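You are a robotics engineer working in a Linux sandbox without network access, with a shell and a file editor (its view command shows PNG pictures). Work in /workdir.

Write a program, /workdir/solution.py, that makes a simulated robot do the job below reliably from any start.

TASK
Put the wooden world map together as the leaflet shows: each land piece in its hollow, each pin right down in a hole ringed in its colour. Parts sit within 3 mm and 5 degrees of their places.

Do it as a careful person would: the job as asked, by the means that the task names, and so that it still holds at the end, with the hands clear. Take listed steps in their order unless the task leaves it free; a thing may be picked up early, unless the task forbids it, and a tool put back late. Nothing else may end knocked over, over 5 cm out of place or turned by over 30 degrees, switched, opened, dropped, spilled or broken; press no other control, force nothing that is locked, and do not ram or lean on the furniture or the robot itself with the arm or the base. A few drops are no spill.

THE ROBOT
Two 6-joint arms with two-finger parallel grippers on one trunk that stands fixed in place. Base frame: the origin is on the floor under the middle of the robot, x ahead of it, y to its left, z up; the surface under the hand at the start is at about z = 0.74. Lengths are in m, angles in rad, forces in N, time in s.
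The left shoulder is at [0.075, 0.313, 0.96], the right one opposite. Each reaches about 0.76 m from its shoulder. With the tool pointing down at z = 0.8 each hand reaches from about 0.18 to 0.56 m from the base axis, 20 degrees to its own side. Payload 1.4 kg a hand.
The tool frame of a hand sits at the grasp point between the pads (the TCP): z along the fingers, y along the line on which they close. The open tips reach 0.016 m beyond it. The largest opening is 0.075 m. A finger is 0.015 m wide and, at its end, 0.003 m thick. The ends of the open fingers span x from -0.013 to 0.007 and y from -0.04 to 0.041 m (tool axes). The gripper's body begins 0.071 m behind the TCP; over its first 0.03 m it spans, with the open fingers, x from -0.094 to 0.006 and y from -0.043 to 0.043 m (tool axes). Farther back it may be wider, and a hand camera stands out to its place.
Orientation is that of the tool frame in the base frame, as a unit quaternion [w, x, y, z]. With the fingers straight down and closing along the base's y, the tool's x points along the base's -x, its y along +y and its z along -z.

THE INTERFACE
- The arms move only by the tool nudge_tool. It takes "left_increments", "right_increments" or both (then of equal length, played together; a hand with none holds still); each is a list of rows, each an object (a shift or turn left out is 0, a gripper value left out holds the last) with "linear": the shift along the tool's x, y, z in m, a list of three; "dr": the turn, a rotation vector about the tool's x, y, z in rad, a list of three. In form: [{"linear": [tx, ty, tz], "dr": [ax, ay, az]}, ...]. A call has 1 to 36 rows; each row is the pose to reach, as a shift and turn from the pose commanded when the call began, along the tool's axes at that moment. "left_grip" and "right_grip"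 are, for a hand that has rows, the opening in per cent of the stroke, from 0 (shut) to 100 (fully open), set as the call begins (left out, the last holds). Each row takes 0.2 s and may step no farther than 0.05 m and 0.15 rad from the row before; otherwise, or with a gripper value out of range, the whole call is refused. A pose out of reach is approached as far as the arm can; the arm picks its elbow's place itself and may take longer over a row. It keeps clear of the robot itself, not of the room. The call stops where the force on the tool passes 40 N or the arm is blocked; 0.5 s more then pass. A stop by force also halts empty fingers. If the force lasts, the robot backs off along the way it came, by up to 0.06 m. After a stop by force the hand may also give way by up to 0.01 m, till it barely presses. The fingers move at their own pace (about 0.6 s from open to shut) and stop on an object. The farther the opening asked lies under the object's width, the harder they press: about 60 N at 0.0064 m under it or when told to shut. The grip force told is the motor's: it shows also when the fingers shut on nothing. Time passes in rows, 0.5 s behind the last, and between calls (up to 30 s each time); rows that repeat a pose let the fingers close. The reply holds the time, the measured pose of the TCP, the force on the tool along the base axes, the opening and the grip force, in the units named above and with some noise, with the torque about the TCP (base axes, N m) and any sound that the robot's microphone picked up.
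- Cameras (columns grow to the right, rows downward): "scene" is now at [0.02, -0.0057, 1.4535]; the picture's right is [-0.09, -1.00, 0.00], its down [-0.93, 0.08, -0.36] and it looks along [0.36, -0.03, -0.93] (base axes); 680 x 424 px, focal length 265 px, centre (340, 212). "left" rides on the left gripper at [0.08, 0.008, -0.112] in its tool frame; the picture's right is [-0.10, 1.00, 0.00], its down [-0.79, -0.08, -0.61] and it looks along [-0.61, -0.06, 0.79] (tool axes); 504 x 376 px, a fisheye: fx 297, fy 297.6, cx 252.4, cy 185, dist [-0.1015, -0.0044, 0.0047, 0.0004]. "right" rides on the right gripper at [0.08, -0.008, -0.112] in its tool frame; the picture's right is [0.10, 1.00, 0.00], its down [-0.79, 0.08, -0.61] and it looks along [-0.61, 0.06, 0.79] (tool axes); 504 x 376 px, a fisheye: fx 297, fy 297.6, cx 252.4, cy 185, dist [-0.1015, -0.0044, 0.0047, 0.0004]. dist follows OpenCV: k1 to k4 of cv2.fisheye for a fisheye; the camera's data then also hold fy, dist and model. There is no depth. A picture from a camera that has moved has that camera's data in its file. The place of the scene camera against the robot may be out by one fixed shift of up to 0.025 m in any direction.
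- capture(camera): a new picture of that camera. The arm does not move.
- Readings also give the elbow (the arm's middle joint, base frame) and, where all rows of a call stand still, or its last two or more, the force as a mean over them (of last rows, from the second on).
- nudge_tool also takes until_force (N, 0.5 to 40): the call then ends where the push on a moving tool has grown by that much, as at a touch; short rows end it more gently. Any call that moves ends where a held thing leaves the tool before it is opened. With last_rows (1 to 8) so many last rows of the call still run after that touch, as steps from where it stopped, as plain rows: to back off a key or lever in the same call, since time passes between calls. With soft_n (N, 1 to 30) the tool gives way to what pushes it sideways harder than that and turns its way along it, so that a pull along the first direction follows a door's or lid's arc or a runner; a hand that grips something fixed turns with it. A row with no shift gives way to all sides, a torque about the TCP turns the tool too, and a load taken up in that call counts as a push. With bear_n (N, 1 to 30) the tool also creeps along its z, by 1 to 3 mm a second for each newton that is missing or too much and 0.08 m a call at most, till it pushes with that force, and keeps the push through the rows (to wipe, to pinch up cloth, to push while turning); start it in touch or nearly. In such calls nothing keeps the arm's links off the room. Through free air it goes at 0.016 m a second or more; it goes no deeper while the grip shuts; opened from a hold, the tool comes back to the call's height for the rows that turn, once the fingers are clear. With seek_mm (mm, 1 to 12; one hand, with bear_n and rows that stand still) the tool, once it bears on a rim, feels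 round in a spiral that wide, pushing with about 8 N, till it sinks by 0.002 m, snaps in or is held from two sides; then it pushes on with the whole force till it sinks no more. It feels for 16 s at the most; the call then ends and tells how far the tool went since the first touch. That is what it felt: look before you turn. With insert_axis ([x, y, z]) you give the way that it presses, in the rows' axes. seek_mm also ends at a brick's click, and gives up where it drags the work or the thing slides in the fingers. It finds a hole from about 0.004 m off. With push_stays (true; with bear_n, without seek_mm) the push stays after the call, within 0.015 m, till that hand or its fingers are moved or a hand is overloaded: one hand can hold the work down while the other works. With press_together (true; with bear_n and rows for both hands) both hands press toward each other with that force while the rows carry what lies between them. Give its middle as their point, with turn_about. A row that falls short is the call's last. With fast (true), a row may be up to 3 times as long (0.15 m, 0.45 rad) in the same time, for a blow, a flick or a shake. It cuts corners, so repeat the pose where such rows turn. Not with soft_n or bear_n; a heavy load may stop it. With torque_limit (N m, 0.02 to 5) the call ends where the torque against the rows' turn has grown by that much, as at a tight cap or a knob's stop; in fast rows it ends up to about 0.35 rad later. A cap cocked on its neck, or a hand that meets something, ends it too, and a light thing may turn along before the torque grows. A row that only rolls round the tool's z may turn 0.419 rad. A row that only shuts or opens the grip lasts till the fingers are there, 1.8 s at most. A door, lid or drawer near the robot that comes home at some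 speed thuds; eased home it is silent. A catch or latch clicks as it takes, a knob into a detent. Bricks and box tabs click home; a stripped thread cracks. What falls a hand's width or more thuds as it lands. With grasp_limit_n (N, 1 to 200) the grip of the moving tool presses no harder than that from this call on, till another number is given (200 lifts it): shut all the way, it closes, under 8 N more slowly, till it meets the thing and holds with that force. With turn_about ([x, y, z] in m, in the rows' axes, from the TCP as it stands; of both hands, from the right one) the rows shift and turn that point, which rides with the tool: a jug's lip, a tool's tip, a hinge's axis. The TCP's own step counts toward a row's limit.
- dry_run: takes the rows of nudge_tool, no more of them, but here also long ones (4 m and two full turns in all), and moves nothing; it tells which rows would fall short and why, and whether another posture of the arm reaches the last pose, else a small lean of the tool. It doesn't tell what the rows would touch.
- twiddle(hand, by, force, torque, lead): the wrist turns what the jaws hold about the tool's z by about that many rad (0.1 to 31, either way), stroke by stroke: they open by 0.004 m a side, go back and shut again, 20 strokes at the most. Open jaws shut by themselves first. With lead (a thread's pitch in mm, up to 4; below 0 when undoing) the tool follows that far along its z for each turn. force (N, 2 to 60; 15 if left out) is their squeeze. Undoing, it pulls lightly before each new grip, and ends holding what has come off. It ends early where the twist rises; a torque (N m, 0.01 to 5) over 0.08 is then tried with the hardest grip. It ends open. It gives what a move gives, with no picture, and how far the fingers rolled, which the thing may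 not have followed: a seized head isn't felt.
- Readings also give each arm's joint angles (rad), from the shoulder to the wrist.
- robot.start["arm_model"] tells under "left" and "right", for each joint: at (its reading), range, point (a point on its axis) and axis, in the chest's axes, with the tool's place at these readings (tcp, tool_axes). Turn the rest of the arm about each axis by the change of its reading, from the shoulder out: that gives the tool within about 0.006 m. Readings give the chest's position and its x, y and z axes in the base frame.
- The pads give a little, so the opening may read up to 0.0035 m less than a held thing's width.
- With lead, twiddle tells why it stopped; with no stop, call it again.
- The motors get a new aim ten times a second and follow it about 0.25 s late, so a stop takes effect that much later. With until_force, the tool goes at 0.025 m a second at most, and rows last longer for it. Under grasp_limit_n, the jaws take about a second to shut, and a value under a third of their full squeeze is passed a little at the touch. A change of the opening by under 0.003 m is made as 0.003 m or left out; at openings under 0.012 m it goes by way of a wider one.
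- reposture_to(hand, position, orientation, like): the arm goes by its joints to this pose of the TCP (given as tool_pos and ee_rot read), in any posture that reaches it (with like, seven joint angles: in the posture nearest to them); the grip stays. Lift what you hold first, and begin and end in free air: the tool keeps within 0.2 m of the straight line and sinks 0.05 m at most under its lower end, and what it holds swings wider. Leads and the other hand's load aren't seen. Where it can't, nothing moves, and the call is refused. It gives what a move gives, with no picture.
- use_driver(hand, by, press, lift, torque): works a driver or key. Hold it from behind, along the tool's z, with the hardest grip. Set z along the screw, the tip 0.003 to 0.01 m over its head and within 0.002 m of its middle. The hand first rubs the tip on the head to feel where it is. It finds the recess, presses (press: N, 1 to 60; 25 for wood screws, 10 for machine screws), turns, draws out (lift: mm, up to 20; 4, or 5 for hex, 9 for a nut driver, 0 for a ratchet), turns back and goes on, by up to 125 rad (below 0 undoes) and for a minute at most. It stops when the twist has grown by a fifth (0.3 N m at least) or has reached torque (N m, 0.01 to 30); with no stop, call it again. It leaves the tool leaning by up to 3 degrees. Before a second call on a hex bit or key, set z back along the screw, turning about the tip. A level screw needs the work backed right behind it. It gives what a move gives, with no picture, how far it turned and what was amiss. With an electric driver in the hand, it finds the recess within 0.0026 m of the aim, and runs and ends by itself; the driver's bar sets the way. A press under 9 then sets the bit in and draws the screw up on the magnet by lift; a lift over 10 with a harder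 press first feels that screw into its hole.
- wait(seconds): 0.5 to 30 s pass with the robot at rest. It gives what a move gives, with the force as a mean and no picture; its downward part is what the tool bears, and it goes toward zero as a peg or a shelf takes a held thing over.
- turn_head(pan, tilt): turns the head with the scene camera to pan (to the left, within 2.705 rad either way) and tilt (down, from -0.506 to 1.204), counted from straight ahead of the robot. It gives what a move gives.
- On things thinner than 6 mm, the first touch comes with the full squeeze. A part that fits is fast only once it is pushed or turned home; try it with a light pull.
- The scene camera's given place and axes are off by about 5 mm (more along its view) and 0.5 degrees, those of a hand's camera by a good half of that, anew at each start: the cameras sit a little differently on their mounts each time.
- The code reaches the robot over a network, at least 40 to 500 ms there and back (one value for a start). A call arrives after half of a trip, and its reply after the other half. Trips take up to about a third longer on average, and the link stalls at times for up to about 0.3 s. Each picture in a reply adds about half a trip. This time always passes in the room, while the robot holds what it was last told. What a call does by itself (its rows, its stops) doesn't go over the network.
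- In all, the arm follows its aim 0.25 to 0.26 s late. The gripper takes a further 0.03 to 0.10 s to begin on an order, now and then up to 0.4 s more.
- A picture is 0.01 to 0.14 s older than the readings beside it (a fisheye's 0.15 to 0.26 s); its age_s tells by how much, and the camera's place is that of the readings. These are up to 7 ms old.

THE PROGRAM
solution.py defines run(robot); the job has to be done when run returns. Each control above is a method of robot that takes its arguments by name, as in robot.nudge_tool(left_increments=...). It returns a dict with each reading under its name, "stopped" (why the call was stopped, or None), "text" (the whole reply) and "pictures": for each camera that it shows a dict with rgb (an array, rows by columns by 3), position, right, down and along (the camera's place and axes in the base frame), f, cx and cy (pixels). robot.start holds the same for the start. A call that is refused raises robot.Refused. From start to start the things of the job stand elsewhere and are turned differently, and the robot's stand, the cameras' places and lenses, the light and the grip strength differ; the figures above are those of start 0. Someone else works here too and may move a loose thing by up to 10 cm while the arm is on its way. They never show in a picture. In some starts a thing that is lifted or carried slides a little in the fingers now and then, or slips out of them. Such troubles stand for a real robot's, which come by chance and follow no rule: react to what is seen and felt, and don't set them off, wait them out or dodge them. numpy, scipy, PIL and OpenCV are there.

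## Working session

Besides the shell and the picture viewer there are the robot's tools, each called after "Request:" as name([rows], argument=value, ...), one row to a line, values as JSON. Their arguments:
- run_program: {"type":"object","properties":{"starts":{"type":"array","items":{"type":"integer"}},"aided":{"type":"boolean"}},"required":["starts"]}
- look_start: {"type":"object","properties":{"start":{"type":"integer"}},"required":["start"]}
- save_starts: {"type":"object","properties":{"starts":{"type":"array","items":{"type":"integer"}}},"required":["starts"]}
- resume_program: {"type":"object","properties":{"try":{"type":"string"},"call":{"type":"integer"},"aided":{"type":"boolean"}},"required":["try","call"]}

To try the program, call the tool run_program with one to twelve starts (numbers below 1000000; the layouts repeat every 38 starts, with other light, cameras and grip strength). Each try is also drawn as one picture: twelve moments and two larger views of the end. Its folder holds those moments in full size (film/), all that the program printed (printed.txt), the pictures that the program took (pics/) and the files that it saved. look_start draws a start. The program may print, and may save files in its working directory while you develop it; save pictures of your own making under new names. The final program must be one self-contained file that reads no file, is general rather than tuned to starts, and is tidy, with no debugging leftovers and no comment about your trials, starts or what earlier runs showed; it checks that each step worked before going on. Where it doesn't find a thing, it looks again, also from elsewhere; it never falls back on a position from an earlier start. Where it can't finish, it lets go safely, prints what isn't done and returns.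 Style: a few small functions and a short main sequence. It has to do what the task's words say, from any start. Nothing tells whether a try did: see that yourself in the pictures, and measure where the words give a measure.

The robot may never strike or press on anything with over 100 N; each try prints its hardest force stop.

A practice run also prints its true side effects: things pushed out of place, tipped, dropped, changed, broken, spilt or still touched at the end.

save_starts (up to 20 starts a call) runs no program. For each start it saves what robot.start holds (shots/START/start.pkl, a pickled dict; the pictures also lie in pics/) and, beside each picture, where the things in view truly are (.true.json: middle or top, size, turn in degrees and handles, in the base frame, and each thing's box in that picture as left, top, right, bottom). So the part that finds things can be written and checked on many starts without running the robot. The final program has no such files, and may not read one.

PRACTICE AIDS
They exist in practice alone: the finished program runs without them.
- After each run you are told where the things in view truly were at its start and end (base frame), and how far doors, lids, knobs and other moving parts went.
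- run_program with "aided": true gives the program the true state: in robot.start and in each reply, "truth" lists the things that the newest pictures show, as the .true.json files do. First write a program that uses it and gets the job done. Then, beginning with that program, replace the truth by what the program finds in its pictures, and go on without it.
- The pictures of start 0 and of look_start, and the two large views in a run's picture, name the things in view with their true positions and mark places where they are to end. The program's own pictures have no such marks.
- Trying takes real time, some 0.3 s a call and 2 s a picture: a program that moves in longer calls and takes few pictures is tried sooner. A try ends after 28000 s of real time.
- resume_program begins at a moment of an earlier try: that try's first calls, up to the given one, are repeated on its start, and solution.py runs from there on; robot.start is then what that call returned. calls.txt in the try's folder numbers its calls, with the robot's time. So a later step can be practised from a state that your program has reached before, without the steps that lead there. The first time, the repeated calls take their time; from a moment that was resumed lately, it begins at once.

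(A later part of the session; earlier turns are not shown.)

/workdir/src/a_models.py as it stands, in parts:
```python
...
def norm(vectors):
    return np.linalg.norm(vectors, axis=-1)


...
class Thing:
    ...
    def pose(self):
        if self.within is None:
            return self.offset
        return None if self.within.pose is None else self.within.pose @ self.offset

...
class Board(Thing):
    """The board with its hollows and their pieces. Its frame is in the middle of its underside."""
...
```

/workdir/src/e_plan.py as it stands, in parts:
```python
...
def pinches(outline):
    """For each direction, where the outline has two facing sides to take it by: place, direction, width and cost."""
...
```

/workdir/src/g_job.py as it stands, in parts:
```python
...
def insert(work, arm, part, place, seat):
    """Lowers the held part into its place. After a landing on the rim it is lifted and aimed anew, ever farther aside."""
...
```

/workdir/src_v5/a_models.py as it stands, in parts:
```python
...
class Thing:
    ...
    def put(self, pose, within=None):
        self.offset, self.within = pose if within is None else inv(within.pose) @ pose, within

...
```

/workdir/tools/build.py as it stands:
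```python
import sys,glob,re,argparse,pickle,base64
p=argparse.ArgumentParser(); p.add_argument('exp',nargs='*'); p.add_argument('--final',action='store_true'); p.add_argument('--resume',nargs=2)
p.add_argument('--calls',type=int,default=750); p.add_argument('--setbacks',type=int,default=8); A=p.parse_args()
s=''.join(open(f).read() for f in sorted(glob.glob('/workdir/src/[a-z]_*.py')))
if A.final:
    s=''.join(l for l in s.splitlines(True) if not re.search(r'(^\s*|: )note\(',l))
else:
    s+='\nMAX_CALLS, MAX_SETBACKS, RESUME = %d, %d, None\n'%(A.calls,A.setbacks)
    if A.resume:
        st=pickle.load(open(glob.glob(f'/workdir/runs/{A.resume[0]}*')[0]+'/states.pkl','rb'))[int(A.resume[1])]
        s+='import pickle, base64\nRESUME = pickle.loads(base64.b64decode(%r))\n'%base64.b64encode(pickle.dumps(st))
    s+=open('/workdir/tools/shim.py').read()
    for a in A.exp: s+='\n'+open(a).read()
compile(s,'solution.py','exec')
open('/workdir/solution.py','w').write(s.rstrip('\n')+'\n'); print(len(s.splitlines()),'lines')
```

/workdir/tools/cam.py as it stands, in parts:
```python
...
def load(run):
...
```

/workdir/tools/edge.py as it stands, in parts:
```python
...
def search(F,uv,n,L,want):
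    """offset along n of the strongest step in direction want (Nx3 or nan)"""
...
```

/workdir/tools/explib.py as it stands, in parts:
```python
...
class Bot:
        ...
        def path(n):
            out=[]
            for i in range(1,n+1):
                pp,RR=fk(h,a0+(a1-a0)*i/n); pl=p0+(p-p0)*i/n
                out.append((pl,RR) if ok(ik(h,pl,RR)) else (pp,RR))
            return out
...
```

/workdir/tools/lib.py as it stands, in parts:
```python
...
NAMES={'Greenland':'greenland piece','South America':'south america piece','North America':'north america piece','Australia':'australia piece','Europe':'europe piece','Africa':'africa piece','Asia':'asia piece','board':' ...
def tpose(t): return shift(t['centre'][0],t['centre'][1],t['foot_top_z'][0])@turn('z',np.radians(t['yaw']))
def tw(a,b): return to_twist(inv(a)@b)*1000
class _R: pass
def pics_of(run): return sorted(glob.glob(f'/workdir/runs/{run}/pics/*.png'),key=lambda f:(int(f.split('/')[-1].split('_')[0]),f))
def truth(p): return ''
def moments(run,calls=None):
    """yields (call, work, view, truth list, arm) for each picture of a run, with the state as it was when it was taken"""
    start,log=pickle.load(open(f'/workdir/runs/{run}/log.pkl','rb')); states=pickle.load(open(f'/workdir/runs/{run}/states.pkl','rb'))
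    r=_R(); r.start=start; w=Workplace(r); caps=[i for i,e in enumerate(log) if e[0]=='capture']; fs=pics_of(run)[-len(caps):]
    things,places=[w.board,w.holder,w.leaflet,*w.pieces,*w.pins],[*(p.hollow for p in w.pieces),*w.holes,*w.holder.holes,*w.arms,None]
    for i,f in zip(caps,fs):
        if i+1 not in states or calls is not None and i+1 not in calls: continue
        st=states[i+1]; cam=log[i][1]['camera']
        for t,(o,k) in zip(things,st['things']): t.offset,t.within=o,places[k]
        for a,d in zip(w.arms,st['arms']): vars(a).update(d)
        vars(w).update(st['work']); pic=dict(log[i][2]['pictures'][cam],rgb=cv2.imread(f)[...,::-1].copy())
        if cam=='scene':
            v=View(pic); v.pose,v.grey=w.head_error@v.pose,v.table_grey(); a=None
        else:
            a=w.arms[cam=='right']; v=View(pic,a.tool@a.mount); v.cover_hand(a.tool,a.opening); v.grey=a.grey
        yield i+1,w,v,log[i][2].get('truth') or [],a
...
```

View /workdir/v/m.png

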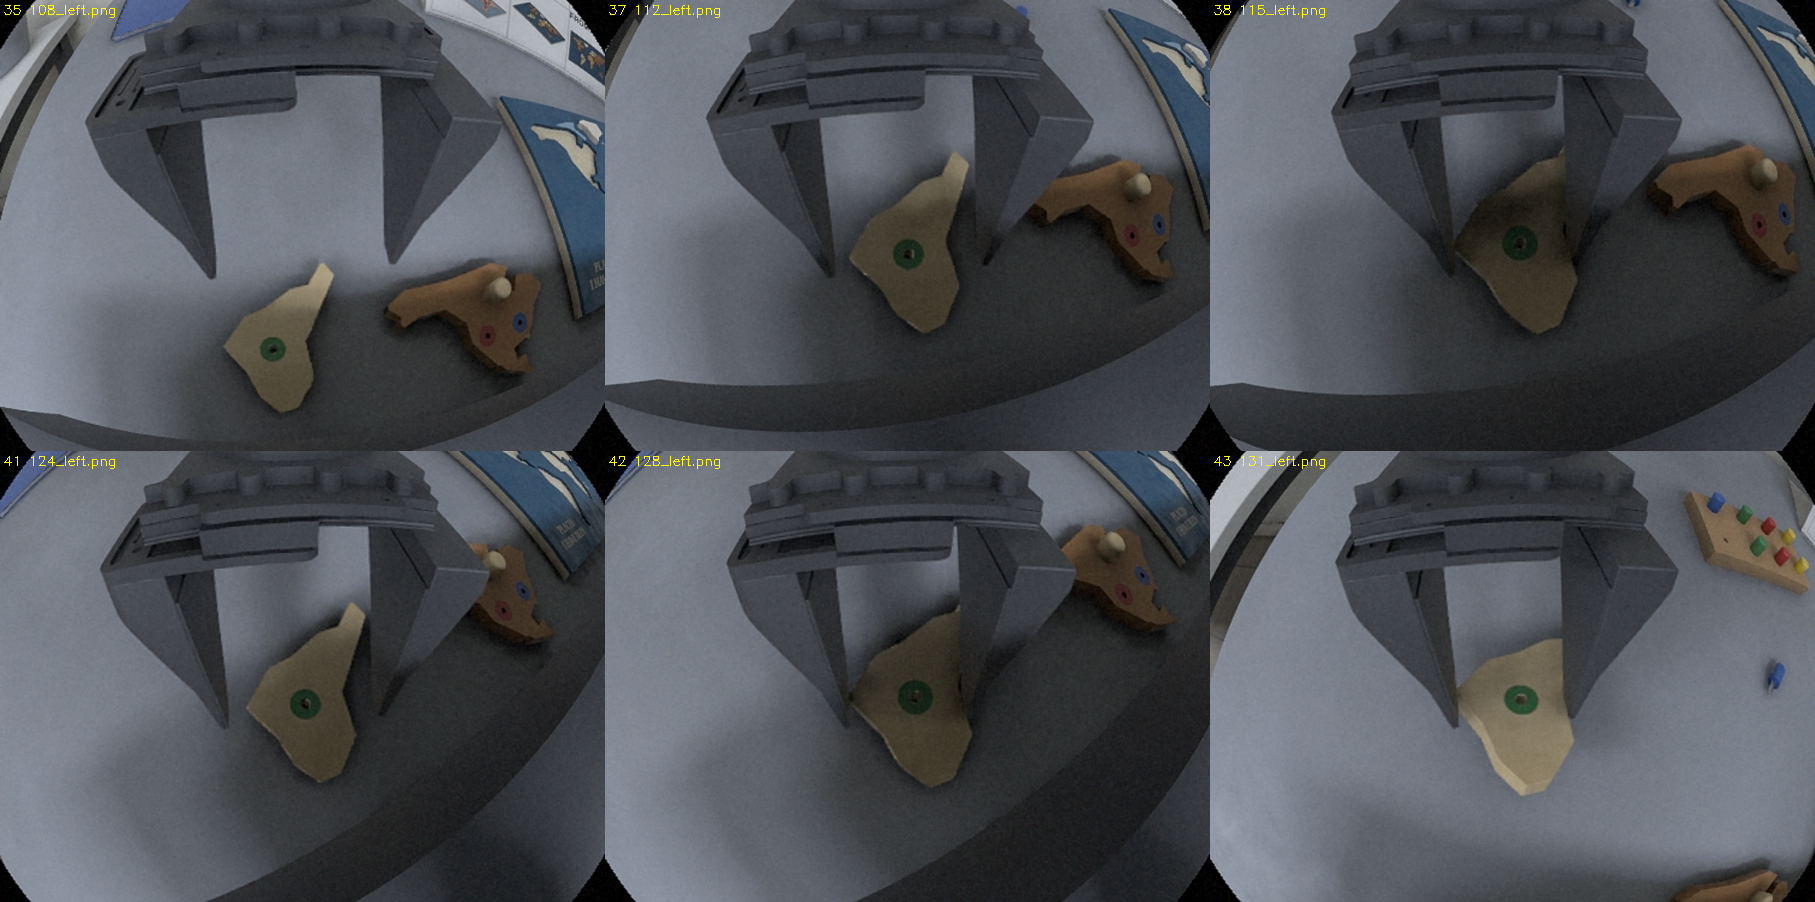

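```bash
cd /workdir && cat > tools/t_holds.py <<'EOF'
import pickle,sys,re,glob; sys.path.insert(0,'tools')
from lib import *
rows=[]
for d in sorted(sum([glob.glob('runs/'+a) for a in sys.argv[1:]],[])):
    L=open(d+'/printed.txt').read().splitlines(); cur=None
    for l in L:
        m=re.search(r'plan (.*?) (left|right) to (\w+).*?cost ([\d.]+)(.*)',l)
        if m: cur=dict(name=m[1],to=m[3],run=d[5:],x=m[5],w=None,mv=[],end='',call=l.split()[0]); 
        if cur is None: continue
        m=re.search(r'width ([\d.]+) ([\d.]+)',l)
        if m and cur['w'] is None: cur['w']=(float(m[1]),float(m[2])); rows.append(cur)
        m=re.search(r'refresh %s [\d.]+ \[(.*?)\]'%cur['name'],l)
        if m and cur['w'] and len(cur['mv'])<3 and 'UNSEEN' not in l: cur['mv'].append(int(norm(np.array(m[1].split(),float)[3:])))
        if 'SETBACK' in l: cur['end']=l.split('SETBACK')[1][-75:][:40]; cur=None
        elif 'CHECK' in l or 'candidate' in l: cur=None
for r in sorted(rows,key=lambda r:(r['name'],r['w'])):
    if ('pin' not in r['name'] and r['w'][0]>15) or r['end'] or max(r['mv'],default=0)>60: print(r['name'][:9],r['w'],r['run'],r['call'],r['to'],r['x'][:20],r['mv'],r['end'])
print(len(rows))
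EOF
python tools/t_holds.py '01[5-8]*' '023*'; python - <<'EOF'
import sys; sys.path.insert(0,'/workdir/tools')
from lib import *
for p in Board().pieces:
    if p.knob is None: print(p.name,' '.join('%d:%d/%.2f'%(round(np.degrees(d)),w*1000,c) for _,d,w,c in pinches(p.outline) if d<3.14))
EOF
```

```text
Australia (40.2, 38.8) 017_start3 [133 hollow  hold 219 lean 0.44 [31, 8, 9] 
Australia (41.4, 40.3) 018_start9 [119 hollow  hold 248 lean 0.01 [12, 7, 4] 
Australia (41.4, 40.3) 023_start9 [129 hollow  hold 279 lean 0.01  [8, 4, 8] 
Australia (41.4, 40.6) 023_start26 [168 hollow  hold 279 lean 0.00  [6, 10, 4] 
Australia (42.8, 40.3) 023_start22 [141 hollow  hold 288 lean 0.00  [115, 8, 9] 
Australia (42.8, 40.7) 018_start22 [140 hollow  hold 256 lean 0.01 [181, 16, 17]  the Australia doesn't go into the hollo
Australia (46.9, 45.5) 017_start2 [119 hollow  hold 48 lean 0.00 [12, 15, 3] 
Australia (46.9, 45.6) 018_start22 [191 hollow  hold 48 lean 0.01 [6, 13, 4] 
Australia (49.0, 47.6) 018_start20 [131 hollow  hold 131 lean 0.45 [3, 11, 2] 
Australia (49.0, 47.7) 018_start34 [166 hollow  hold 128 lean 0.01 [7, 19, 4] 
Australia (50.1, 48.4) 017_start1 [118 hollow  hold 112 lean 0.00 [8, 14, 5] 
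Australia (50.1, 48.4) 017_start8 [128 hollow  hold 112 lean 0.00 [12, 5, 9] 
Australia (50.1, 48.6) 017_start7 [118 hollow  hold 112 lean 0.01 [5, 9, 8] 
Australia (50.1, 48.6) 018_start7 [121 hollow  hold 112 lean 0.01 [6, 18, 4] 
Australia (50.1, 48.6) 023_start7 [128 hollow  hold 126 lean 0.01  [12, 12, 7] 
Europe (45.4, 43.0) 017_start3 [157 hollow  hold 170 lean 0.29 [38, 5, 4] 
Europe (45.4, 43.1) 018_start20 [162 hollow  hold 168 lean 0.00 [25, 3, 4] 
Europe (45.4, 43.4) 017_start1 [187 hollow  hold 16 lean 0.01 [25, 4, 2] 
Europe (45.7, 43.8) 018_start7 [150 hollow  hold 176 lean 0.01 [26, 7, 4] 
Europe (45.7, 44.1) 023_start26 [197 hollow  hold 27 lean 0.01 l [16, 7, 2] 
Europe (45.7, 44.2) 023_start7 [158 hollow  hold 198 lean 0.01  [6, 17, 2] 
Europe (45.7, 44.5) 017_start7 [139 hollow  hold 176 lean 0.02 [12, 8, 6] 
Europe (45.7, 44.5) 023_start9 [152 hollow  hold 34 lean 0.19 l [40, 16, 12] 
Europe (45.7, 44.6) 017_start8 [149 hollow  hold 24 lean 0.01 [11, 12, 3] 
Europe (46.7, 44.5) 017_start2 [143 hollow  hold 35 lean 0.44 [34, 12, 3] 
Europe (50.0, 48.6) 018_start22 [212 hollow  hold 128 lean 0.01 [5, 27, 6] 
Europe (50.0, 48.6) 018_start34 [188 hollow  hold 128 lean 0.01 [3, 9, 2] 
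Europe (50.0, 48.6) 018_start9 [147 hollow  hold 128 lean 0.01 [4, 11, 2] 
Europe (50.0, 48.6) 023_start22 [169 hollow  hold 144 lean 0.01  [6, 25, 5] 
Europe (56.8, 53.2) 017_start1 [140 hollow  hold 72 lean 0.01 [166, 11, 3]  the Europe doesn't go into the hollow
Greenland (42.2, 40.6) 017_start7 [52 hollow  hold 360 lean 0.01 [7, 28, 11] 
Greenland (42.2, 41.0) 018_start7 [52 hollow  hold 360 lean 0.00 [7, 14, 3] 
Greenland (42.2, 41.0) 023_start7 [52 hollow  hold 405 lean 0.00  [20, 17, 2] 
Greenland (43.7, 42.4) 018_start34 [93 hollow  hold 125 lean 0.75 [21, 10, 16] 
Greenland (43.7, 42.5) 018_start26 [120 hollow  hold 120 lean 0.01 [33, 10, 20] 
Greenland (43.7, 42.5) 018_start26 [182 hollow  hold 120 lean 0.01 [23, 6, 15] 
Greenland (43.7, 42.6) 018_start20 [57 hollow  hold 120 lean 0.00 [6, 5, 3] 
Greenland (43.7, 42.6) 018_start22 [71 hollow  hold 120 lean 0.00 [9, 4, 5] 
Greenland (43.7, 42.6) 023_start22 [71 hollow  hold 135 lean 0.00  [16, 12, 6] 
Greenland (43.7, 42.7) 017_start3 [62 hollow  hold 122 lean 0.31 [40, 5, 9] 
Greenland (43.7, 42.8) 017_start1 [48 hollow  hold 335 lean 0.20 [34, 17, 7] 
Greenland (43.7, 42.8) 017_start20 [57 hollow  hold 120 lean 0.01 [22, 10, 11] 
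Greenland (43.7, 42.8) 017_start8 [51 hollow  hold 328 lean 0.01 [6, 27, 11] 
Greenland (43.7, 42.9) 018_start34 [74 spot  hold 328 lean 0.00 [54, 9] 
Greenland (43.9, 42.5) 018_start26 [52 hollow  hold 130 lean 0.30 [10, 6, 7] 
Greenland (43.9, 42.8) 023_start9 [52 hollow  hold 385 lean 0.20  [4, 27, 3] 
Greenland (43.9, 42.9) 017_start2 [47 hollow  hold 128 lean 0.01 [4, 9, 10] 
Greenland (43.9, 42.9) 018_start26 [86 hollow  hold 128 lean 0.02 [21, 39, 28] 
Greenland (43.9, 42.9) 023_start26 [52 hollow  hold 146 lean 0.30  [7, 8, 9] 
Greenland (43.9, 43.0) 018_start9 [52 hollow  hold 343 lean 0.20 [5, 14, 4] 
Greenland (44.2, 42.1) 018_start26 [216 hollow  hold 104 lean 0.01 [46, 32, 7]  the Greenland doesn't go into the hollo
Greenland (60.0, 57.7) 018_start26 [150 hollow  hold 88 lean 0.01 [44, 11, 9] 
South Ame (50.4, 48.4) 023_start9 [78 hollow  hold 90 lean 0.01 l [3, 6, 6] 
South Ame (50.4, 48.6) 017_start3 [91 hollow  hold 80 lean 0.00 [4, 18, 5] 
South Ame (50.4, 48.6) 018_start22 [92 hollow  hold 216 lean 0.01 [25, 7, 5] 
South Ame (50.4, 48.6) 023_start22 [93 hollow  hold 243 lean 0.01  [27, 10, 8] 
South Ame (50.4, 48.8) 017_start8 [74 hollow  hold 216 lean 0.01 [14, 11, 1] 
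South Ame (50.4, 48.8) 018_start34 [120 hollow  hold 80 lean 0.01 [5, 2, 3] 
South Ame (50.4, 48.8) 023_start26 [96 spot  hold 251 lean 0.40  [40, 390] ): the held thing left the tool; the com
South Ame (50.4, 48.8) 023_start26 [115 hollow  hold 243 lean 0.01  [30, 12, 17] 
South Ame (50.4, 49.0) 018_start9 [75 hollow  hold 80 lean 0.01 [22, 9, 10] 
South Ame (50.4, 49.1) 017_start2 [70 hollow  hold 216 lean 0.01 [27, 19, 11] 
South Ame (50.4, 49.1) 023_start26 [85 spot  hold 251 lean 0.41  [27] ): the held thing left the tool; the com
South Ame (54.9, 53.4) 018_start7 [75 hollow  hold 40 lean 0.01 [3, 4, 3] 
South Ame (54.9, 53.5) 017_start20 [77 hollow  hold 40 lean 0.00 [8, 20, 1] 
South Ame (54.9, 53.5) 018_start20 [81 hollow  hold 40 lean 0.01 [7, 12, 1] 
South Ame (54.9, 53.8) 017_start1 [73 hollow  hold 40 lean 0.01 [11, 15, 4] 
South Ame (54.9, 53.8) 017_start7 [73 hollow  hold 40 lean 0.01 [21, 11, 3] 
South Ame (54.9, 53.8) 023_start7 [81 hollow  hold 45 lean 0.01 l [15, 4, 2] 
blue pin (12.0, 10.5) 017_start2 [212 hole  hold 3 lean 0.46 [0, 0, 0]  the blue pin is not to be seen in the f
blue pin (12.0, 10.5) 017_start2 [250 hole  hold 10 lean 0.78 [18, 0, 116]  the blue pin is not to be seen in the f
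blue pin (12.0, 10.9) 017_start3 [232 hole  hold 14 lean 0.88 [0, 1]  the hole in Australia is not to be seen
blue pin (12.0, 10.9) 017_start7 [204 hole  hold 3 lean 0.45 [0, 0, 151]  the blue pin is not to be seen in the f
blue pin (12.0, 10.9) 017_start7 [288 hole  hold 10 lean 0.78 [24, 0, 230]  the blue pin is not to be seen in the f
blue pin (30.0, 17.0) 017_start7 [227 spot  hold 44 lean 0.45 []  the fingers missed the blue pin
blue pin (30.0, 17.6) 017_start7 [240 spot  hold 44 lean 0.45 []  the fingers missed the blue pin
green pin (12.0, 10.4) 018_start9 [238 hole  hold 14 lean 0.87 [0, 0, 0]  the hole in Asia is no longer where it 
red pin (12.0, 10.5) 015_start3 [90 hole  hold 0 lean 0.01 [0, 25, 4]  the red pin doesn't sit right in the ho
red pin (12.0, 10.6) 015_start1 [94 hole  hold 3 lean 0.45 [0, 2, 0]  the red pin doesn't sit right in the ho
red pin (12.0, 10.7) 015_start2 [66 hole  hold 0 lean 0.01 [0, 31, 8]  the red pin doesn't sit right in the ho
red pin (12.0, 10.8) 015_start4 [80 hole  hold 0 lean 0.01 [0, 21, 18]  the red pin doesn't sit right in the ho
yellow pi (12.0, 9.1) 018_start22 [443 hole  hold 14 lean 0.70 [0] ): the held thing left the tool; the com
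yellow pi (12.0, 10.3) 018_start22 [367 hole  hold 14 lean 0.70 [0, 0, 0]  the hole in Africa is no longer where i
yellow pi (12.0, 10.3) 018_start22 [392 hole  hold 14 lean 0.70 [0, 0, 0]  the hole in Africa is no longer where i
yellow pi (12.0, 10.3) 018_start22 [420 hole  hold 14 lean 0.70 [0, 0]  the hole in Africa is no longer where i
yellow pi (12.0, 10.3) 018_start22 [482 hole  hold 14 lean 0.70 [0, 0, 0]  the hole in Africa is no longer where i
yellow pi (12.0, 10.4) 017_start8 [290 hole  hold 0 lean 0.01 [0, 0, 0]  the yellow pin is not to be seen in the
yellow pi (12.0, 10.6) 017_start1 [322 hole  hold 3 lean 0.44 [1, 0, 595]  the yellow pin doesn't sit right in the
yellow pi (12.0, 10.6) 023_start22 [311 hole  hold 0 lean 0.01 le [] ): the held thing left the tool; the com
210
Greenland 0:32/0.31 6:33/0.42 12:35/0.64 18:36/0.73 24:37/0.74 30:38/0.86 36:40/0.86 42:41/1.05 48:42/0.78 54:45/0.95 78:61/1.21 90:60/0.64 96:46/1.34 102:44/0.57 108:44/0.39 114:43/0.08 120:43/0.18 126:43/0.43 132:43/0.45 138:42/0.40 144:41/1.02 150:37/1.31 156:39/1.06 162:37/0.80 168:35/0.53 174:33/0.37
South America 48:61/1.37 54:61/1.24 60:61/0.81 66:57/0.67 72:55/0.49 78:54/0.35 84:55/0.37 90:55/0.71 96:44/0.90 102:52/0.83 108:50/0.30 114:52/0.88 120:41/1.27 126:39/0.96 132:39/0.83 138:39/0.93 144:41/1.29
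Australia 0:41/0.33 6:41/0.18 12:42/0.43 18:45/0.54 24:46/0.62 30:46/0.52 36:46/0.22 42:46/0.24 48:48/0.45 54:50/0.63 60:50/0.56 66:50/0.41 72:50/0.28 78:49/0.17 84:50/0.16 90:49/0.30 96:49/0.18 102:49/0.24 108:49/0.43 114:48/0.41 120:47/0.49 126:48/0.32 132:49/0.38 138:31/0.91 144:32/1.04 150:41/1.26 156:41/0.69 162:40/0.44 168:38/0.54 174:36/0.47
Europe 0:50/0.54 6:49/0.57 12:45/0.19 18:45/0.17 24:46/0.35 30:50/0.70 36:53/0.85 42:54/0.73 48:55/0.59 54:56/0.39 60:59/0.60 66:61/0.68 72:61/1.21 144:58/1.20 150:51/0.53 156:50/0.29 162:50/0.21 168:50/0.25 174:50/0.52
```

```bash
cd /workdir && python tools/build.py --calls 130 --setbacks 4 --resume 023_start9 397
```

```text
1617 lines
```

Request:
resume_program(try="023_start9", call=397, aided=true)

```text
start 9: the program ran to its end; ended at 1257 s after 130 calls; force stops 0; side effects: gr pin green1 is still touched; picture: runs/024_start9/film.png
truly, at the start (base frame, m): map board middle [0.362, -0.128, 0.749], turned -93.0 degrees; north america piece middle [0.244, 0.255, 0.756], turned -93.0 degrees; south america piece middle [0.333, 0.38, 0.747], turned -101.0 degrees; greenland piece middle [0.405, 0.214, 0.747], turned 130.0 degrees; africa piece middle [0.364, -0.435, 0.756], turned -76.0 degrees; europe piece middle [0.546, -0.539, 0.747], turned -155.0 degrees; asia piece middle [0.229, -0.484, 0.756], turned -92.0 degrees; australia piece middle [0.533, -0.451, 0.747], turned -116.0 degrees; blue map pin middle [0.519, 0.252, 0.761], turned -82.0 degrees; green map pin middle [0.523, 0.216, 0.761], turned -82.0 degrees; yellow map pin middle [0.509, 0.148, 0.746], turned 6.0 degrees; map leaflet middle [0.637, -0.143, 0.873], turned -98.0 degrees; pin holder middle [0.544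, 0.201, 0.749], turned -82.0 degrees
truly, at the end (base frame, m): map board middle [0.362, -0.128, 0.749], turned -93.0 degrees; north america piece middle [0.409, 0.009, 0.77], turned -93.0 degrees; south america piece middle [0.315, -0.05, 0.761], turned -93.0 degrees; greenland piece middle [0.449, -0.072, 0.761], turned -93.0 degrees; africa piece middle [0.343, -0.139, 0.77], turned -93.0 degrees; europe piece middle [0.42, -0.153, 0.761], turned -93.0 degrees; asia piece middle [0.397, -0.249, 0.77], turned -93.0 degrees; australia piece middle [0.3, -0.275, 0.761], turned -93.0 degrees; green map pin middle [0.328, -0.051, 0.78], turned -123.0 degrees; yellow map pin middle [0.317, -0.149, 0.771], turned -157.0 degrees; blue map pin middle [0.301, -0.276, 0.771], turned -144.0 degrees; red map pin middle [0.42, -0.168, 0.771], turned -123.0 degrees; map leaflet middle [0.637, -0.143, 0.873], turned -98.0 degrees; pin holder middle [0.542, 0.202, 0.749], turned -84.0 degrees
                                                                                                                                                                                                                                                                                                                                                                                                                                                                                                                                                                                                                                                                                                                                                                                                                                                                                                                                                                                                                                                                                                                                                                                                                                                                                                                                                                                                                                                     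                                                                                                                                                                                                                                                                                                                                                                                                                                                                                                                                                                                                                                                                                                                                                                                                                                                                                                                                                                                                   
real 426 s, cpu 7 s, setbacks 0 undone ['the green pin of South America', 'the red pin of North America', 'the blue pin of North America']
```

```bash
cd /workdir; grep -v "refresh\|candidate" runs/024_start9/printed.txt | head -40 | cut -c1-170; python tools/build.py --calls 900 --setbacks 6
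```

```text
   [0 p0 t950] BRING blue pin hole in Australia cpu 2
   [0 p0 t950] plan blue pin right to hole in Australia [ 0.3  -0.27] cost 0.30 hold 0 lean 0.15 leeway 0.0
   [5 p1 t965] PUSHED [  1.86  83.01  58.85 -38.87   2.25  -2.68] [0.5, -0.5, 29.6]
   [9 p2 t973] CHECK blue pin [-0.2   0.05 -1.14] app 0.9 top -0.8 ang 47 T[0.301, -0.276] [0.756, 0.786] t1
   [9 p2 t973] BRING yellow pin hole in Africa cpu 2
   [13 p3 t989] pins [None, None, 'red', 'red', None, 'green', None, 'blue']
   [13 p3 t989]   streaks [38.86  2.08]
   [13 p3 t989] plan yellow pin left to spot on the table [0.38 0.29] cost 8.57 hold 127 lean 0.45 leeway 0.0
   [18 p4 t1000] felt 0.5
   [21 p5 t1005] at [-1.15  0.02 -2.23  6.63 -4.35 -5.42] [-0.9 -0.2 -0.1]
   [23 p5 t1008] at [ 0.16 -0.08 -0.33  1.15 -0.94 -1.82] [0.9 0.8 0.8]
   [24 p5 t1010] width 30.0 16.6
   [35 p7 t1029]   streaks [43.33  0.  ]
   [35 p7 t1029] plan yellow pin left to hole in pin holder [0.54 0.27] cost 3.49 hold 9 lean 0.70 leeway 0.0
   [40 p8 t1042] felt -0.6
   [43 p9 t1047] at [-0.01 -0.35 -1.41  6.23 -2.32 -3.21] [-1.3  0.   0.5]
   [44 p9 t1048] at [-0.24 -0.28 -1.27  4.21 -4.32 -2.67] [ 0.8 -0.2  0.4]
   [45 p9 t1050] width 12.0 10.6
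   [50 p11 t1062] INSERT yellow pin [-0.11  0.73 16.4 ] [-4.21 -0.17  1.74] [-0.4  0.1  0.7] T[0.552, 0.258] [0.763, 0.793] t1
   [52 p12 t1066] INSERT yellow pin [ 0.64 -0.44 -0.85] [ -4.78 -14.39  23.8 ] [0.  0.7 1.7] T[0.556, 0.257] [0.746, 0.776] t0
   [57 p13 t1075] CHECK yellow pin [ 0.06  0.85 -0.16] app 0.9 top -0.1 ang 47 T[0.556, 0.257] [0.746, 0.776] t0
   [57 p13 t1075] plan yellow pin left to hole in Africa [ 0.31 -0.15] cost 0.30 hold 0 lean 0.02 leeway 0.0
   [60 p14 t1082] at [-0.63 -0.15 -4.16 -5.   -8.87 -5.23] [ 0.4 -0.3 -0.4]
   [63 p15 t1085] at [ 0.49 -0.23  0.27 -0.66 -2.5   2.22] [-6.7  0.2  0.3]
   [64 p15 t1087] width 12.0 10.6
   [70 p18 t1099] INSERT yellow pin [ 3.95 -0.36 18.6 ] [4.   3.54 1.87] [ 1.3 -1.2 -0.2] T[0.322, -0.149] [0.775, 0.805] t0
   [72 p19 t1103] INSERT yellow pin [ 0.77  1.51 11.64] [1.72 0.65 3.11] [ 2.1 -2.4  6.6] T[0.318, -0.147] [0.768, 0.798] t0
   [74 p20 t1108] INSERT yellow pin [ 1.09 -0.65  9.63] [ 7.44 -0.56 -7.45] [ 0.5 -0.6  5.2] T[0.317, -0.149] [0.764, 0.794] t1
   [75 p20 t1113] PUSHED [  2.68 169.46  92.44  10.37 128.76  -2.76] [-1.3, -0.5, 27.7]
   [77 p21 t1116] INSERT yellow pin [ 0.94 -0.71  1.98] [2.2  1.04 1.16] [-2.3  3.9  0.1] T[0.317, -0.149] [0.757, 0.787] t0
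   [85 p22 t1141] CHECK yellow pin [ 0.22  0.03 -0.71] app 0.6 top -0.5 ang 48 T[0.317, -0.149] [0.756, 0.786] t0
   [85 p22 t1141] BRING red pin hole in Europe cpu 6
   [85 p22 t1141] plan red pin left to hole in Europe [ 0.42 -0.16] cost 1.02 hold 3 lean 0.45 leeway 0.0
   [90 p23 t1160] at [-2.67  0.32 -2.68  5.9  -7.91 -5.05] [0.2 0.3 0.3]
   [93 p24 t1163] at [-0.3  -0.12 -0.87  3.01 -4.11 -0.01] [-0.3 -0.1  0.3]
   [94 p24 t1165] width 12.0 10.4
   [100 p27 t1176] INSERT red pin [ 1.11  0.5  13.43] [ 2.27  0.04 -1.95] [ 4.9 -6.8  0. ] T[0.421, -0.168] [0.77, 0.8] t1
   [102 p28 t1180] INSERT red pin [ 6.71 -6.32 11.51] [-33.7   12.48  -2.46] [ 0.7 -1.2  4. ] T[0.427, -0.174] [0.768, 0.798] t2
   [104 p29 t1186] INSERT red pin [ 0.27 -0.19  7.62] [-17.36   9.21   0.66] [ 1.1 -2.1  4.9] T[0.421, -0.167] [0.764, 0.794] t1
   [105 p29 t1193] PUSHED [  4.16 180.54 118.99 198.74  11.97  -2.86] [0.6, -0.2, 26.6]
1615 lines
```

Request:
run_program(starts=[239,252,255,263], aided=true)

```text
start 239: the program ran to its end; ended at 1197 s after 513 calls; force stops 0; side effects: none; picture: runs/025_start239/film.png
truly, at the start (base frame, m): map board middle [0.338, -0.024, 0.749], turned 89.0 degrees; north america piece middle [0.263, 0.328, 0.756], turned -83.0 degrees; south america piece middle [0.416, 0.386, 0.747], turned -116.0 degrees; greenland piece middle [0.395, 0.269, 0.747], turned 121.0 degrees; africa piece middle [0.425, -0.333, 0.756], turned -91.0 degrees; europe piece middle [0.518, -0.503, 0.747], turned 142.0 degrees; asia piece middle [0.275, -0.388, 0.756], turned -92.0 degrees; australia piece middle [0.556, -0.4, 0.747], turned 126.0 degrees; blue map pin middle [0.524, 0.282, 0.761], turned -73.0 degrees; green map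 pin middle [0.535, 0.247, 0.761], turned -73.0 degrees; red map pin middle [0.546, 0.213, 0.761], turned -73.0 degrees; blue map pin middle [0.559, 0.292, 0.761], turned -73.0 degrees; green map pin middle [0.57, 0.258, 0.761], turned -73.0 degrees; red map pin middle [0.58, 0.224, 0.761], turned -73.0 degrees; map leaflet middle [0.666, -0.105, 0.873], turned -76.0 degrees; pin holder middle [0.558, 0.236, 0.749], turned -73.0 degrees
truly, at the end (base frame, m): map board middle [0.338, -0.024, 0.749], turned 89.0 degrees; north america piece middle [0.296, -0.161, 0.77], turned 89.0 degrees; south america piece middle [0.387, -0.1, 0.761], turned 89.0 degrees; greenland piece middle [0.254, -0.082, 0.761], turned 89.0 degrees; africa piece middle [0.357, -0.011, 0.77], turned 89.0 degrees; europe piece middle [0.279, -0.001, 0.761], turned 89.0 degrees; asia piece middle [0.299, 0.096, 0.77], turned 89.0 degrees; australia piece middle [0.396, 0.126, 0.761], turned 90.0 degrees; blue map pin middle [0.395, 0.127, 0.771], turned -101.0 degrees; green map pin middle [0.314, 0.099, 0.771], turned -100.0 degrees; red map pin middle [0.278, 0.014, 0.771], turned -78.0 degrees; yellow map pin middle [0.382, 0.0, 0.771], turned 168.0 degrees; green map pin middle [0.374, -0.099, 0.771], turned -151.0 degrees; yellow map pin middle [0.319, 0.06, 0.771], turned -109.0 degrees
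                                                                                                                                                                                                                                                                                                                                                                                                                                                                                                                                                                                                                                                                                                                                                                                                                                                                                                                                                                                                                                                                                                                                                                                                                                                                                                                                                                                                                                                                                                                                                                                                                                                                                                                                                                                                                                                                                                                                                                                                                                                                                                                                                                                                                                                                                                                                                                                                                                                                                                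                                                       
real 1500 s, cpu 30 s, setbacks 1 undone []

start 252: the program ran to its end; ended at 1257 s after 624 calls; force stops 0; side effects: none; picture: runs/025_start252/film.png
truly, at the start (base frame, m): map board middle [0.428, 0.043, 0.749], turned -85.0 degrees; north america piece middle [0.298, 0.351, 0.756], turned -70.0 degrees; south america piece middle [0.557, 0.54, 0.747], turned -115.0 degrees; greenland piece middle [0.445, 0.32, 0.747], turned -152.0 degrees; africa piece middle [0.553, -0.269, 0.756], turned -78.0 degrees; europe piece middle [0.529, -0.376, 0.747], turned -179.0 degrees; asia piece middle [0.369, -0.366, 0.756], turned -97.0 degrees; australia piece middle [0.635, -0.059, 0.747], turned -30.0 degrees; blue map pin middle [0.443, 0.377, 0.746], turned 174.0 degrees; green map pin middle [0.561, 0.354, 0.761], turned -88.0 degrees; red map pin middle [0.562, 0.318, 0.761], turned -88.0 degrees; yellow map pin middle [0.564, 0.282, 0.761], turned -88.0 degrees; blue map pin middle [0.596, 0.391, 0.761], turned -88.0 degrees; green map pin middle [0.597, 0.355, 0.761], turned -88.0 degrees; red map pin middle [0.598, 0.319, 0.761], turned -88.0 degrees; yellow map pin middle [0.599, 0.283, 0.761], turned -88.0 degrees
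truly, at the end (base frame, m): map board middle [0.428, 0.043, 0.749], turned -85.0 degrees; north america piece middle [0.457, 0.184, 0.77], turned -86.0 degrees; south america piece middle [0.372, 0.115, 0.761], turned -85.0 degrees; greenland piece middle [0.506, 0.11, 0.761], turned -85.0 degrees; africa piece middle [0.411, 0.028, 0.77], turned -85.0 degrees; europe piece middle [0.488, 0.026, 0.761], turned -85.0 degrees; asia piece middle [0.478, -0.072, 0.77], turned -86.0 degrees; australia piece middle [0.383, -0.111, 0.761], turned -85.0 degrees; blue map pin middle [0.384, -0.112, 0.771], turned 44.0 degrees; green map pin middle [0.385, 0.116, 0.771], turned 145.0 degrees; red map pin middle [0.454, 0.185, 0.771], turned -26.0 degrees; yellow map pin middle [0.386, 0.016, 0.771], turned -34.0 degrees; blue map pin middle [0.454, 0.154, 0.771], turned -68.0 degrees; green map pin middle [0.463, -0.076, 0.771], turned -136.0 degrees; red map pin middle [0.491, 0.012, 0.771], turned -126.0 degrees; yellow map pin middle [0.455, -0.038, 0.771], turned -126.0 degrees
                                                                                                                                                                                                                                                                                                                                                                                                                                                                                                                                                                                                                                                                                                                                                                                                                                                                                                                                                                                                                                                                                                                                                                                                                                                                                                                                                        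                                                                                                                                                                                                                                                                                                                                                                                                                                                                                                                                                                                                                                                                                                                                                                                                                                                                                                                                                                                                                                                                                                                                                                                               
real 1578 s, cpu 54 s, setbacks 1 undone []

start 255: the program ran to its end; ended at 1001 s after 497 calls; force stops 0; side effects: none; picture: runs/025_start255/film.png
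truly, at the start (base frame, m): map board middle [0.363, -0.16, 0.749], turned -84.0 degrees; north america piece middle [0.239, 0.196, 0.756], turned -81.0 degrees; south america piece middle [0.267, 0.332, 0.747], turned 103.0 degrees; greenland piece middle [0.378, 0.19, 0.747], turned -77.0 degrees; africa piece middle [0.437, -0.468, 0.756], turned -114.0 degrees; europe piece middle [0.517, -0.667, 0.747], turned 43.0 degrees; asia piece middle [0.29, -0.522, 0.756], turned -90.0 degrees; australia piece middle [0.55, -0.43, 0.747], turned -72.0 degrees; blue map pin middle [0.462, 0.252, 0.761], turned -85.0 degrees; green map pin middle [0.465, 0.216, 0.761], turned -85.0 degrees; red map pin middle [0.468, 0.18, 0.761], turned -85.0 degrees; yellow map pin middle [0.525, 0.059, 0.746], turned -42.0 degrees; blue map pin middle [0.498, 0.255, 0.761], turned -85.0 degrees; green map pin middle [0.501, 0.219, 0.761], turned -85.0 degrees; red map pin middle [0.504, 0.183, 0.761], turned -85.0 degrees; yellow map pin middle [0.614, 0.183, 0.746], turned 173.0 degrees
truly, at the end (base frame, m): map board middle [0.363, -0.16, 0.749], turned -84.0 degrees; north america piece middle [0.389, -0.018, 0.77], turned -84.0 degrees; south america piece middle [0.305, -0.09, 0.761], turned -84.0 degrees; greenland piece middle [0.44, -0.092, 0.761], turned -85.0 degrees; africa piece middle [0.346, -0.174, 0.77], turned -84.0 degrees; europe piece middle [0.422, -0.175, 0.761], turned -84.0 degrees; asia piece middle [0.415, -0.275, 0.77], turned -84.0 degrees; australia piece middle [0.322, -0.315, 0.761], turned -84.0 degrees; green map pin middle [0.464, 0.215, 0.761], turned -84.0 degrees; red map pin middle [0.467, 0.179, 0.761], turned -84.0 degrees; yellow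 map pin middle [0.282, 0.115, 0.746], turned 135.0 degrees; blue map pin middle [0.324, -0.316, 0.771], turned 179.0 degrees; green map pin middle [0.4, -0.28, 0.771], turned -136.0 degrees; red map pin middle [0.503, 0.183, 0.761], turned -84.0 degrees; yellow map pin middle [0.614, 0.183, 0.746], turned 173.0 degrees; pin holder middle [0.483, 0.199, 0.749], turned -84.0 degrees
                                                                                                                                                                                                                                                                                                                                                                                                                                                                                                                                                                                                                                                                                                                                                                                                                                                                                                                                                                                                                                                                                                                                                                                                                                                                                                                                                                                                                                                                                                                                                                                                                                                                                                                                                                                                                                                                                                                                                                                                                                                                                               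                                                                                                                                                                                                                                                                        
real 1134 s, cpu 55 s, setbacks 6 undone ['the green pin of South America', 'the red pin of North America', 'the blue pin of North America', 'the red pin of Europe', 'the yellow pin of Africa', 'the yellow pin of Asia']

start 263: the program ran to its end; ended at 1380 s after 557 calls; force stops 0; side effects: none; picture: runs/025_start263/film.png
truly, at the start (base frame, m): map board middle [0.296, -0.148, 0.749], turned -95.0 degrees; north america piece middle [0.209, 0.239, 0.756], turned -81.0 degrees; south america piece middle [0.348, 0.318, 0.747], turned 136.0 degrees; greenland piece middle [0.316, 0.158, 0.747], turned -73.0 degrees; africa piece middle [0.352, -0.496, 0.756], turned -98.0 degrees; europe piece middle [0.494, -0.526, 0.747], turned 125.0 degrees; asia piece middle [0.159, -0.497, 0.756], turned -88.0 degrees; australia piece middle [0.46, -0.376, 0.747], turned 97.0 degrees; blue map pin middle [0.449, 0.258, 0.761], turned -97.0 degrees; green map pin middle [0.444, 0.223, 0.761], turned -97.0 degrees; red map pin middle [0.44, 0.187, 0.761], turned -97.0 degrees; yellow map pin middle [0.435, 0.151, 0.761], turned -97.0 degrees; blue map pin middle [0.484, 0.254, 0.761], turned -97.0 degrees; green map pin middle [0.48, 0.218, 0.761], turned -97.0 degrees; red map pin middle [0.475, 0.183, 0.761], turned -97.0 degrees; yellow map pin middle [0.471, 0.147, 0.761], turned -97.0 degrees
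truly, at the end (base frame, m): map board middle [0.296, -0.148, 0.749], turned -95.0 degrees; north america piece middle [0.349, -0.014, 0.77], turned -95.0 degrees; south america piece middle [0.253, -0.068, 0.761], turned -95.0 degrees; greenland piece middle [0.384, -0.097, 0.761], turned -95.0 degrees; africa piece middle [0.276, -0.159, 0.77], turned -95.0 degrees; europe piece middle [0.352, -0.176, 0.761], turned -95.0 degrees; asia piece middle [0.325, -0.271, 0.77], turned -95.0 degrees; australia piece middle [0.226, -0.293, 0.761], turned -96.0 degrees; blue map pin middle [0.228, -0.293, 0.773], turned -171.0 degrees; green map pin middle [0.31, -0.273, 0.771], turned -155.0 degrees; red map pin middle [0.351, -0.19, 0.771], turned -135.0 degrees; yellow map pin middle [0.307, -0.233, 0.771], turned -136.0 degrees; green map pin middle [0.265, -0.07, 0.771], turned -156.0 degrees; red map pin middle [0.346, -0.012, 0.771], turned -143.0 degrees; yellow map pin middle [0.25, -0.167, 0.771], turned -145.0 degrees
                                                                                                                                                                                                                                                                                                                                                                                                                                                                                                                                                                                                                                                                                                                                                                                                                                                                                                                                                                                                                                                                                                                                                                                                                                                                                                                                                                                                             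                                                                                                                                                                                                                                                                                                                                                                                                                                                                                                                                                                                                                                                                                                                                                                                                                                                                                                                                                                                                                                                                                                                                          
real 1714 s, cpu 33 s, setbacks 0 undone []
```

```bash
cd /workdir; cat > tools/rep.py <<'EOF'
import pickle,sys,re,glob; sys.path.insert(0,'/workdir/tools')
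from lib import *
for d in sorted(sum([glob.glob('/workdir/runs/'+a+'*') for a in sys.argv[1:]],[])):
    L=open(d+'/printed.txt').read().splitlines(); print('==',d.split('/')[-1],L[-1][:60])
    for l in L:
        if re.search('SETBACK|RESYNC|SHORT|SOUND|REFUSED|Looking|Error|STOPPED',l): print(l[:150])
    ins=[]; 
    for l in L:
        if ' plan ' in l: ins.append(0)
        if 'INSERT' in l: ins[-1]+=1
    print('   inserts',''.join('%x'%min(i,15) for i in ins), 'surveys',sum(' survey ' in l for l in L))
    s,log=pickle.load(open(d+'/log.pkl','rb')); B=Board(); last={}; holes={}; pins={}
    for n,k,r in log:
        for t in (r.get('truth') or []) if n=='capture' else []:
            if 'map pin' in t['name']: pins[id(t)]=t
            else: last[t['name']]=t
    if not last: continue
    B.put(tpose(last['map board'])); out=[]
    for p in B.pieces:
        t=last[NAMES[p.name]]; e=tw(p.hollow.pose,tpose(t)); out.append('%.1f/%.0f/%.0f'%(norm(e[:2]),e[2],np.degrees(abs(e[5])/1000))); p.put(p.hollow.pose)
    print('   pieces',*out); out=[]
    for h in [h for p in B.pieces for h in p.holes]:
        t=[t for t in pins.values() if norm(t['centre'][:2]-h.pose[:2,3])<0.004 and t['name'].startswith(h.colour)]
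        out.append('%.0f/t%d'%(t[-1]['centre'][2]*1000-771,t[-1]['tilt']) if t else '-')
    print('   pins',*out)
EOF
python tools/rep.py 025
```

```text
== 025_start239 real 1500 s, cpu 30 s, setbacks 1 undone []
   [181 p70 t434] RESYNC [-22.61   1.26 -21.95 -29.99 -89.42  11.53]
   [182 p70 t436] RESYNC [-22.62   7.8  -22.69 -30.74 -97.4    5.31]
   [191 p73 t470] SETBACK the Europe is no longer where it was
   inserts 32d8034234333336 surveys 2
   pieces 0.6/0/0 0.5/0/0 1.6/0/0 0.9/0/1 1.1/0/0 0.3/0/0 0.7/0/0
   pins 0/t0 0/t0 0/t1 0/t0 0/t2 0/t1 0/t1 0/t0
== 025_start252 real 1578 s, cpu 54 s, setbacks 1 undone []
   [246 p106 t506] SETBACK the Australia doesn't go into the hollow
   inserts 222f3323334433333 surveys 6
   pieces 0.5/0/0 1.7/0/0 2.0/0/1 2.4/0/0 0.1/0/0 0.8/0/0 0.6/0/1
   pins 0/t0 0/t0 0/t0 0/t0 0/t0 0/t1 0/t0 0/t1
== 025_start255 real 1134 s, cpu 55 s, setbacks 6 undone ['the green pin of 
   [314 p112 t644] SHORT out of reach, approached as far as the arm can: row 7
   [319 p113 t651] RESYNC [ 6.99 -2.98 -0.67 12.61 32.53 -9.82]
   [372 p128 t757] SHORT out of reach, approached as far as the arm can: row 19
   [378 p129 t767] RESYNC [ 5.26  1.18  5.68  1.4  28.83 -3.1 ]
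   [424 p138 t860] SETBACK the fingers missed the yellow pin
   [438 p141 t888] SETBACK the fingers missed the yellow pin
   [452 p144 t915] SETBACK the fingers missed the yellow pin
   [467 p147 t944] SETBACK the fingers missed the yellow pin
   [482 p150 t973] SETBACK the fingers missed the yellow pin
   [497 p153 t1001] SETBACK the fingers missed the yellow pin
   inserts 235303322302300000000 surveys 6
   pieces 0.8/0/1 0.4/0/0 1.2/0/0 1.1/0/0 1.7/0/0 1.1/0/0 0.9/0/0
   pins - - - 0/t0 - - - 0/t0
== 025_start263 real 1714 s, cpu 33 s, setbacks 0 undone []
   [87 p35 t220] SHORT out of reach, approached as far as the arm can: row 5
   [89 p36 t223] SHORT out of reach, approached as far as the arm can: row 8
   [262 p93 t607] SHORT out of reach, approached as far as the arm can: row 15
   [268 p94 t618] RESYNC [12.47 -0.94 10.37  4.83 19.23 -3.45]
   [272 p95 t625] SHORT out of reach, approached as far as the arm can: row 15
   [273 p95 t628] SHORT out of reach, approached as far as the arm can: row 9
   [275 p95 t633] RESYNC [ -2.66  -9.84  -1.23  36.41  -3.26 -24.26]
   [325 p109 t760] RESYNC [ 5.72 -1.28  5.59  4.65 22.79  0.63]
   [522 p169 t1274] SHORT out of reach, approached as far as the arm can: row 16
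   [523 p169 t1276] SHORT out of reach, approached as far as the arm can: row 8
   [525 p169 t1282] RESYNC [ -1.14  -9.22   0.72  29.53  -3.11 -18.88]
   inserts 2a2332230403333360 surveys 2
   pieces 1.6/0/0 1.0/0/0 1.8/0/0 1.0/0/1 0.8/0/0 0.3/0/0 1.1/0/0
   pins 0/t1 0/t1 0/t1 2/t7 0/t0 0/t0 0/t0 0/t0
```

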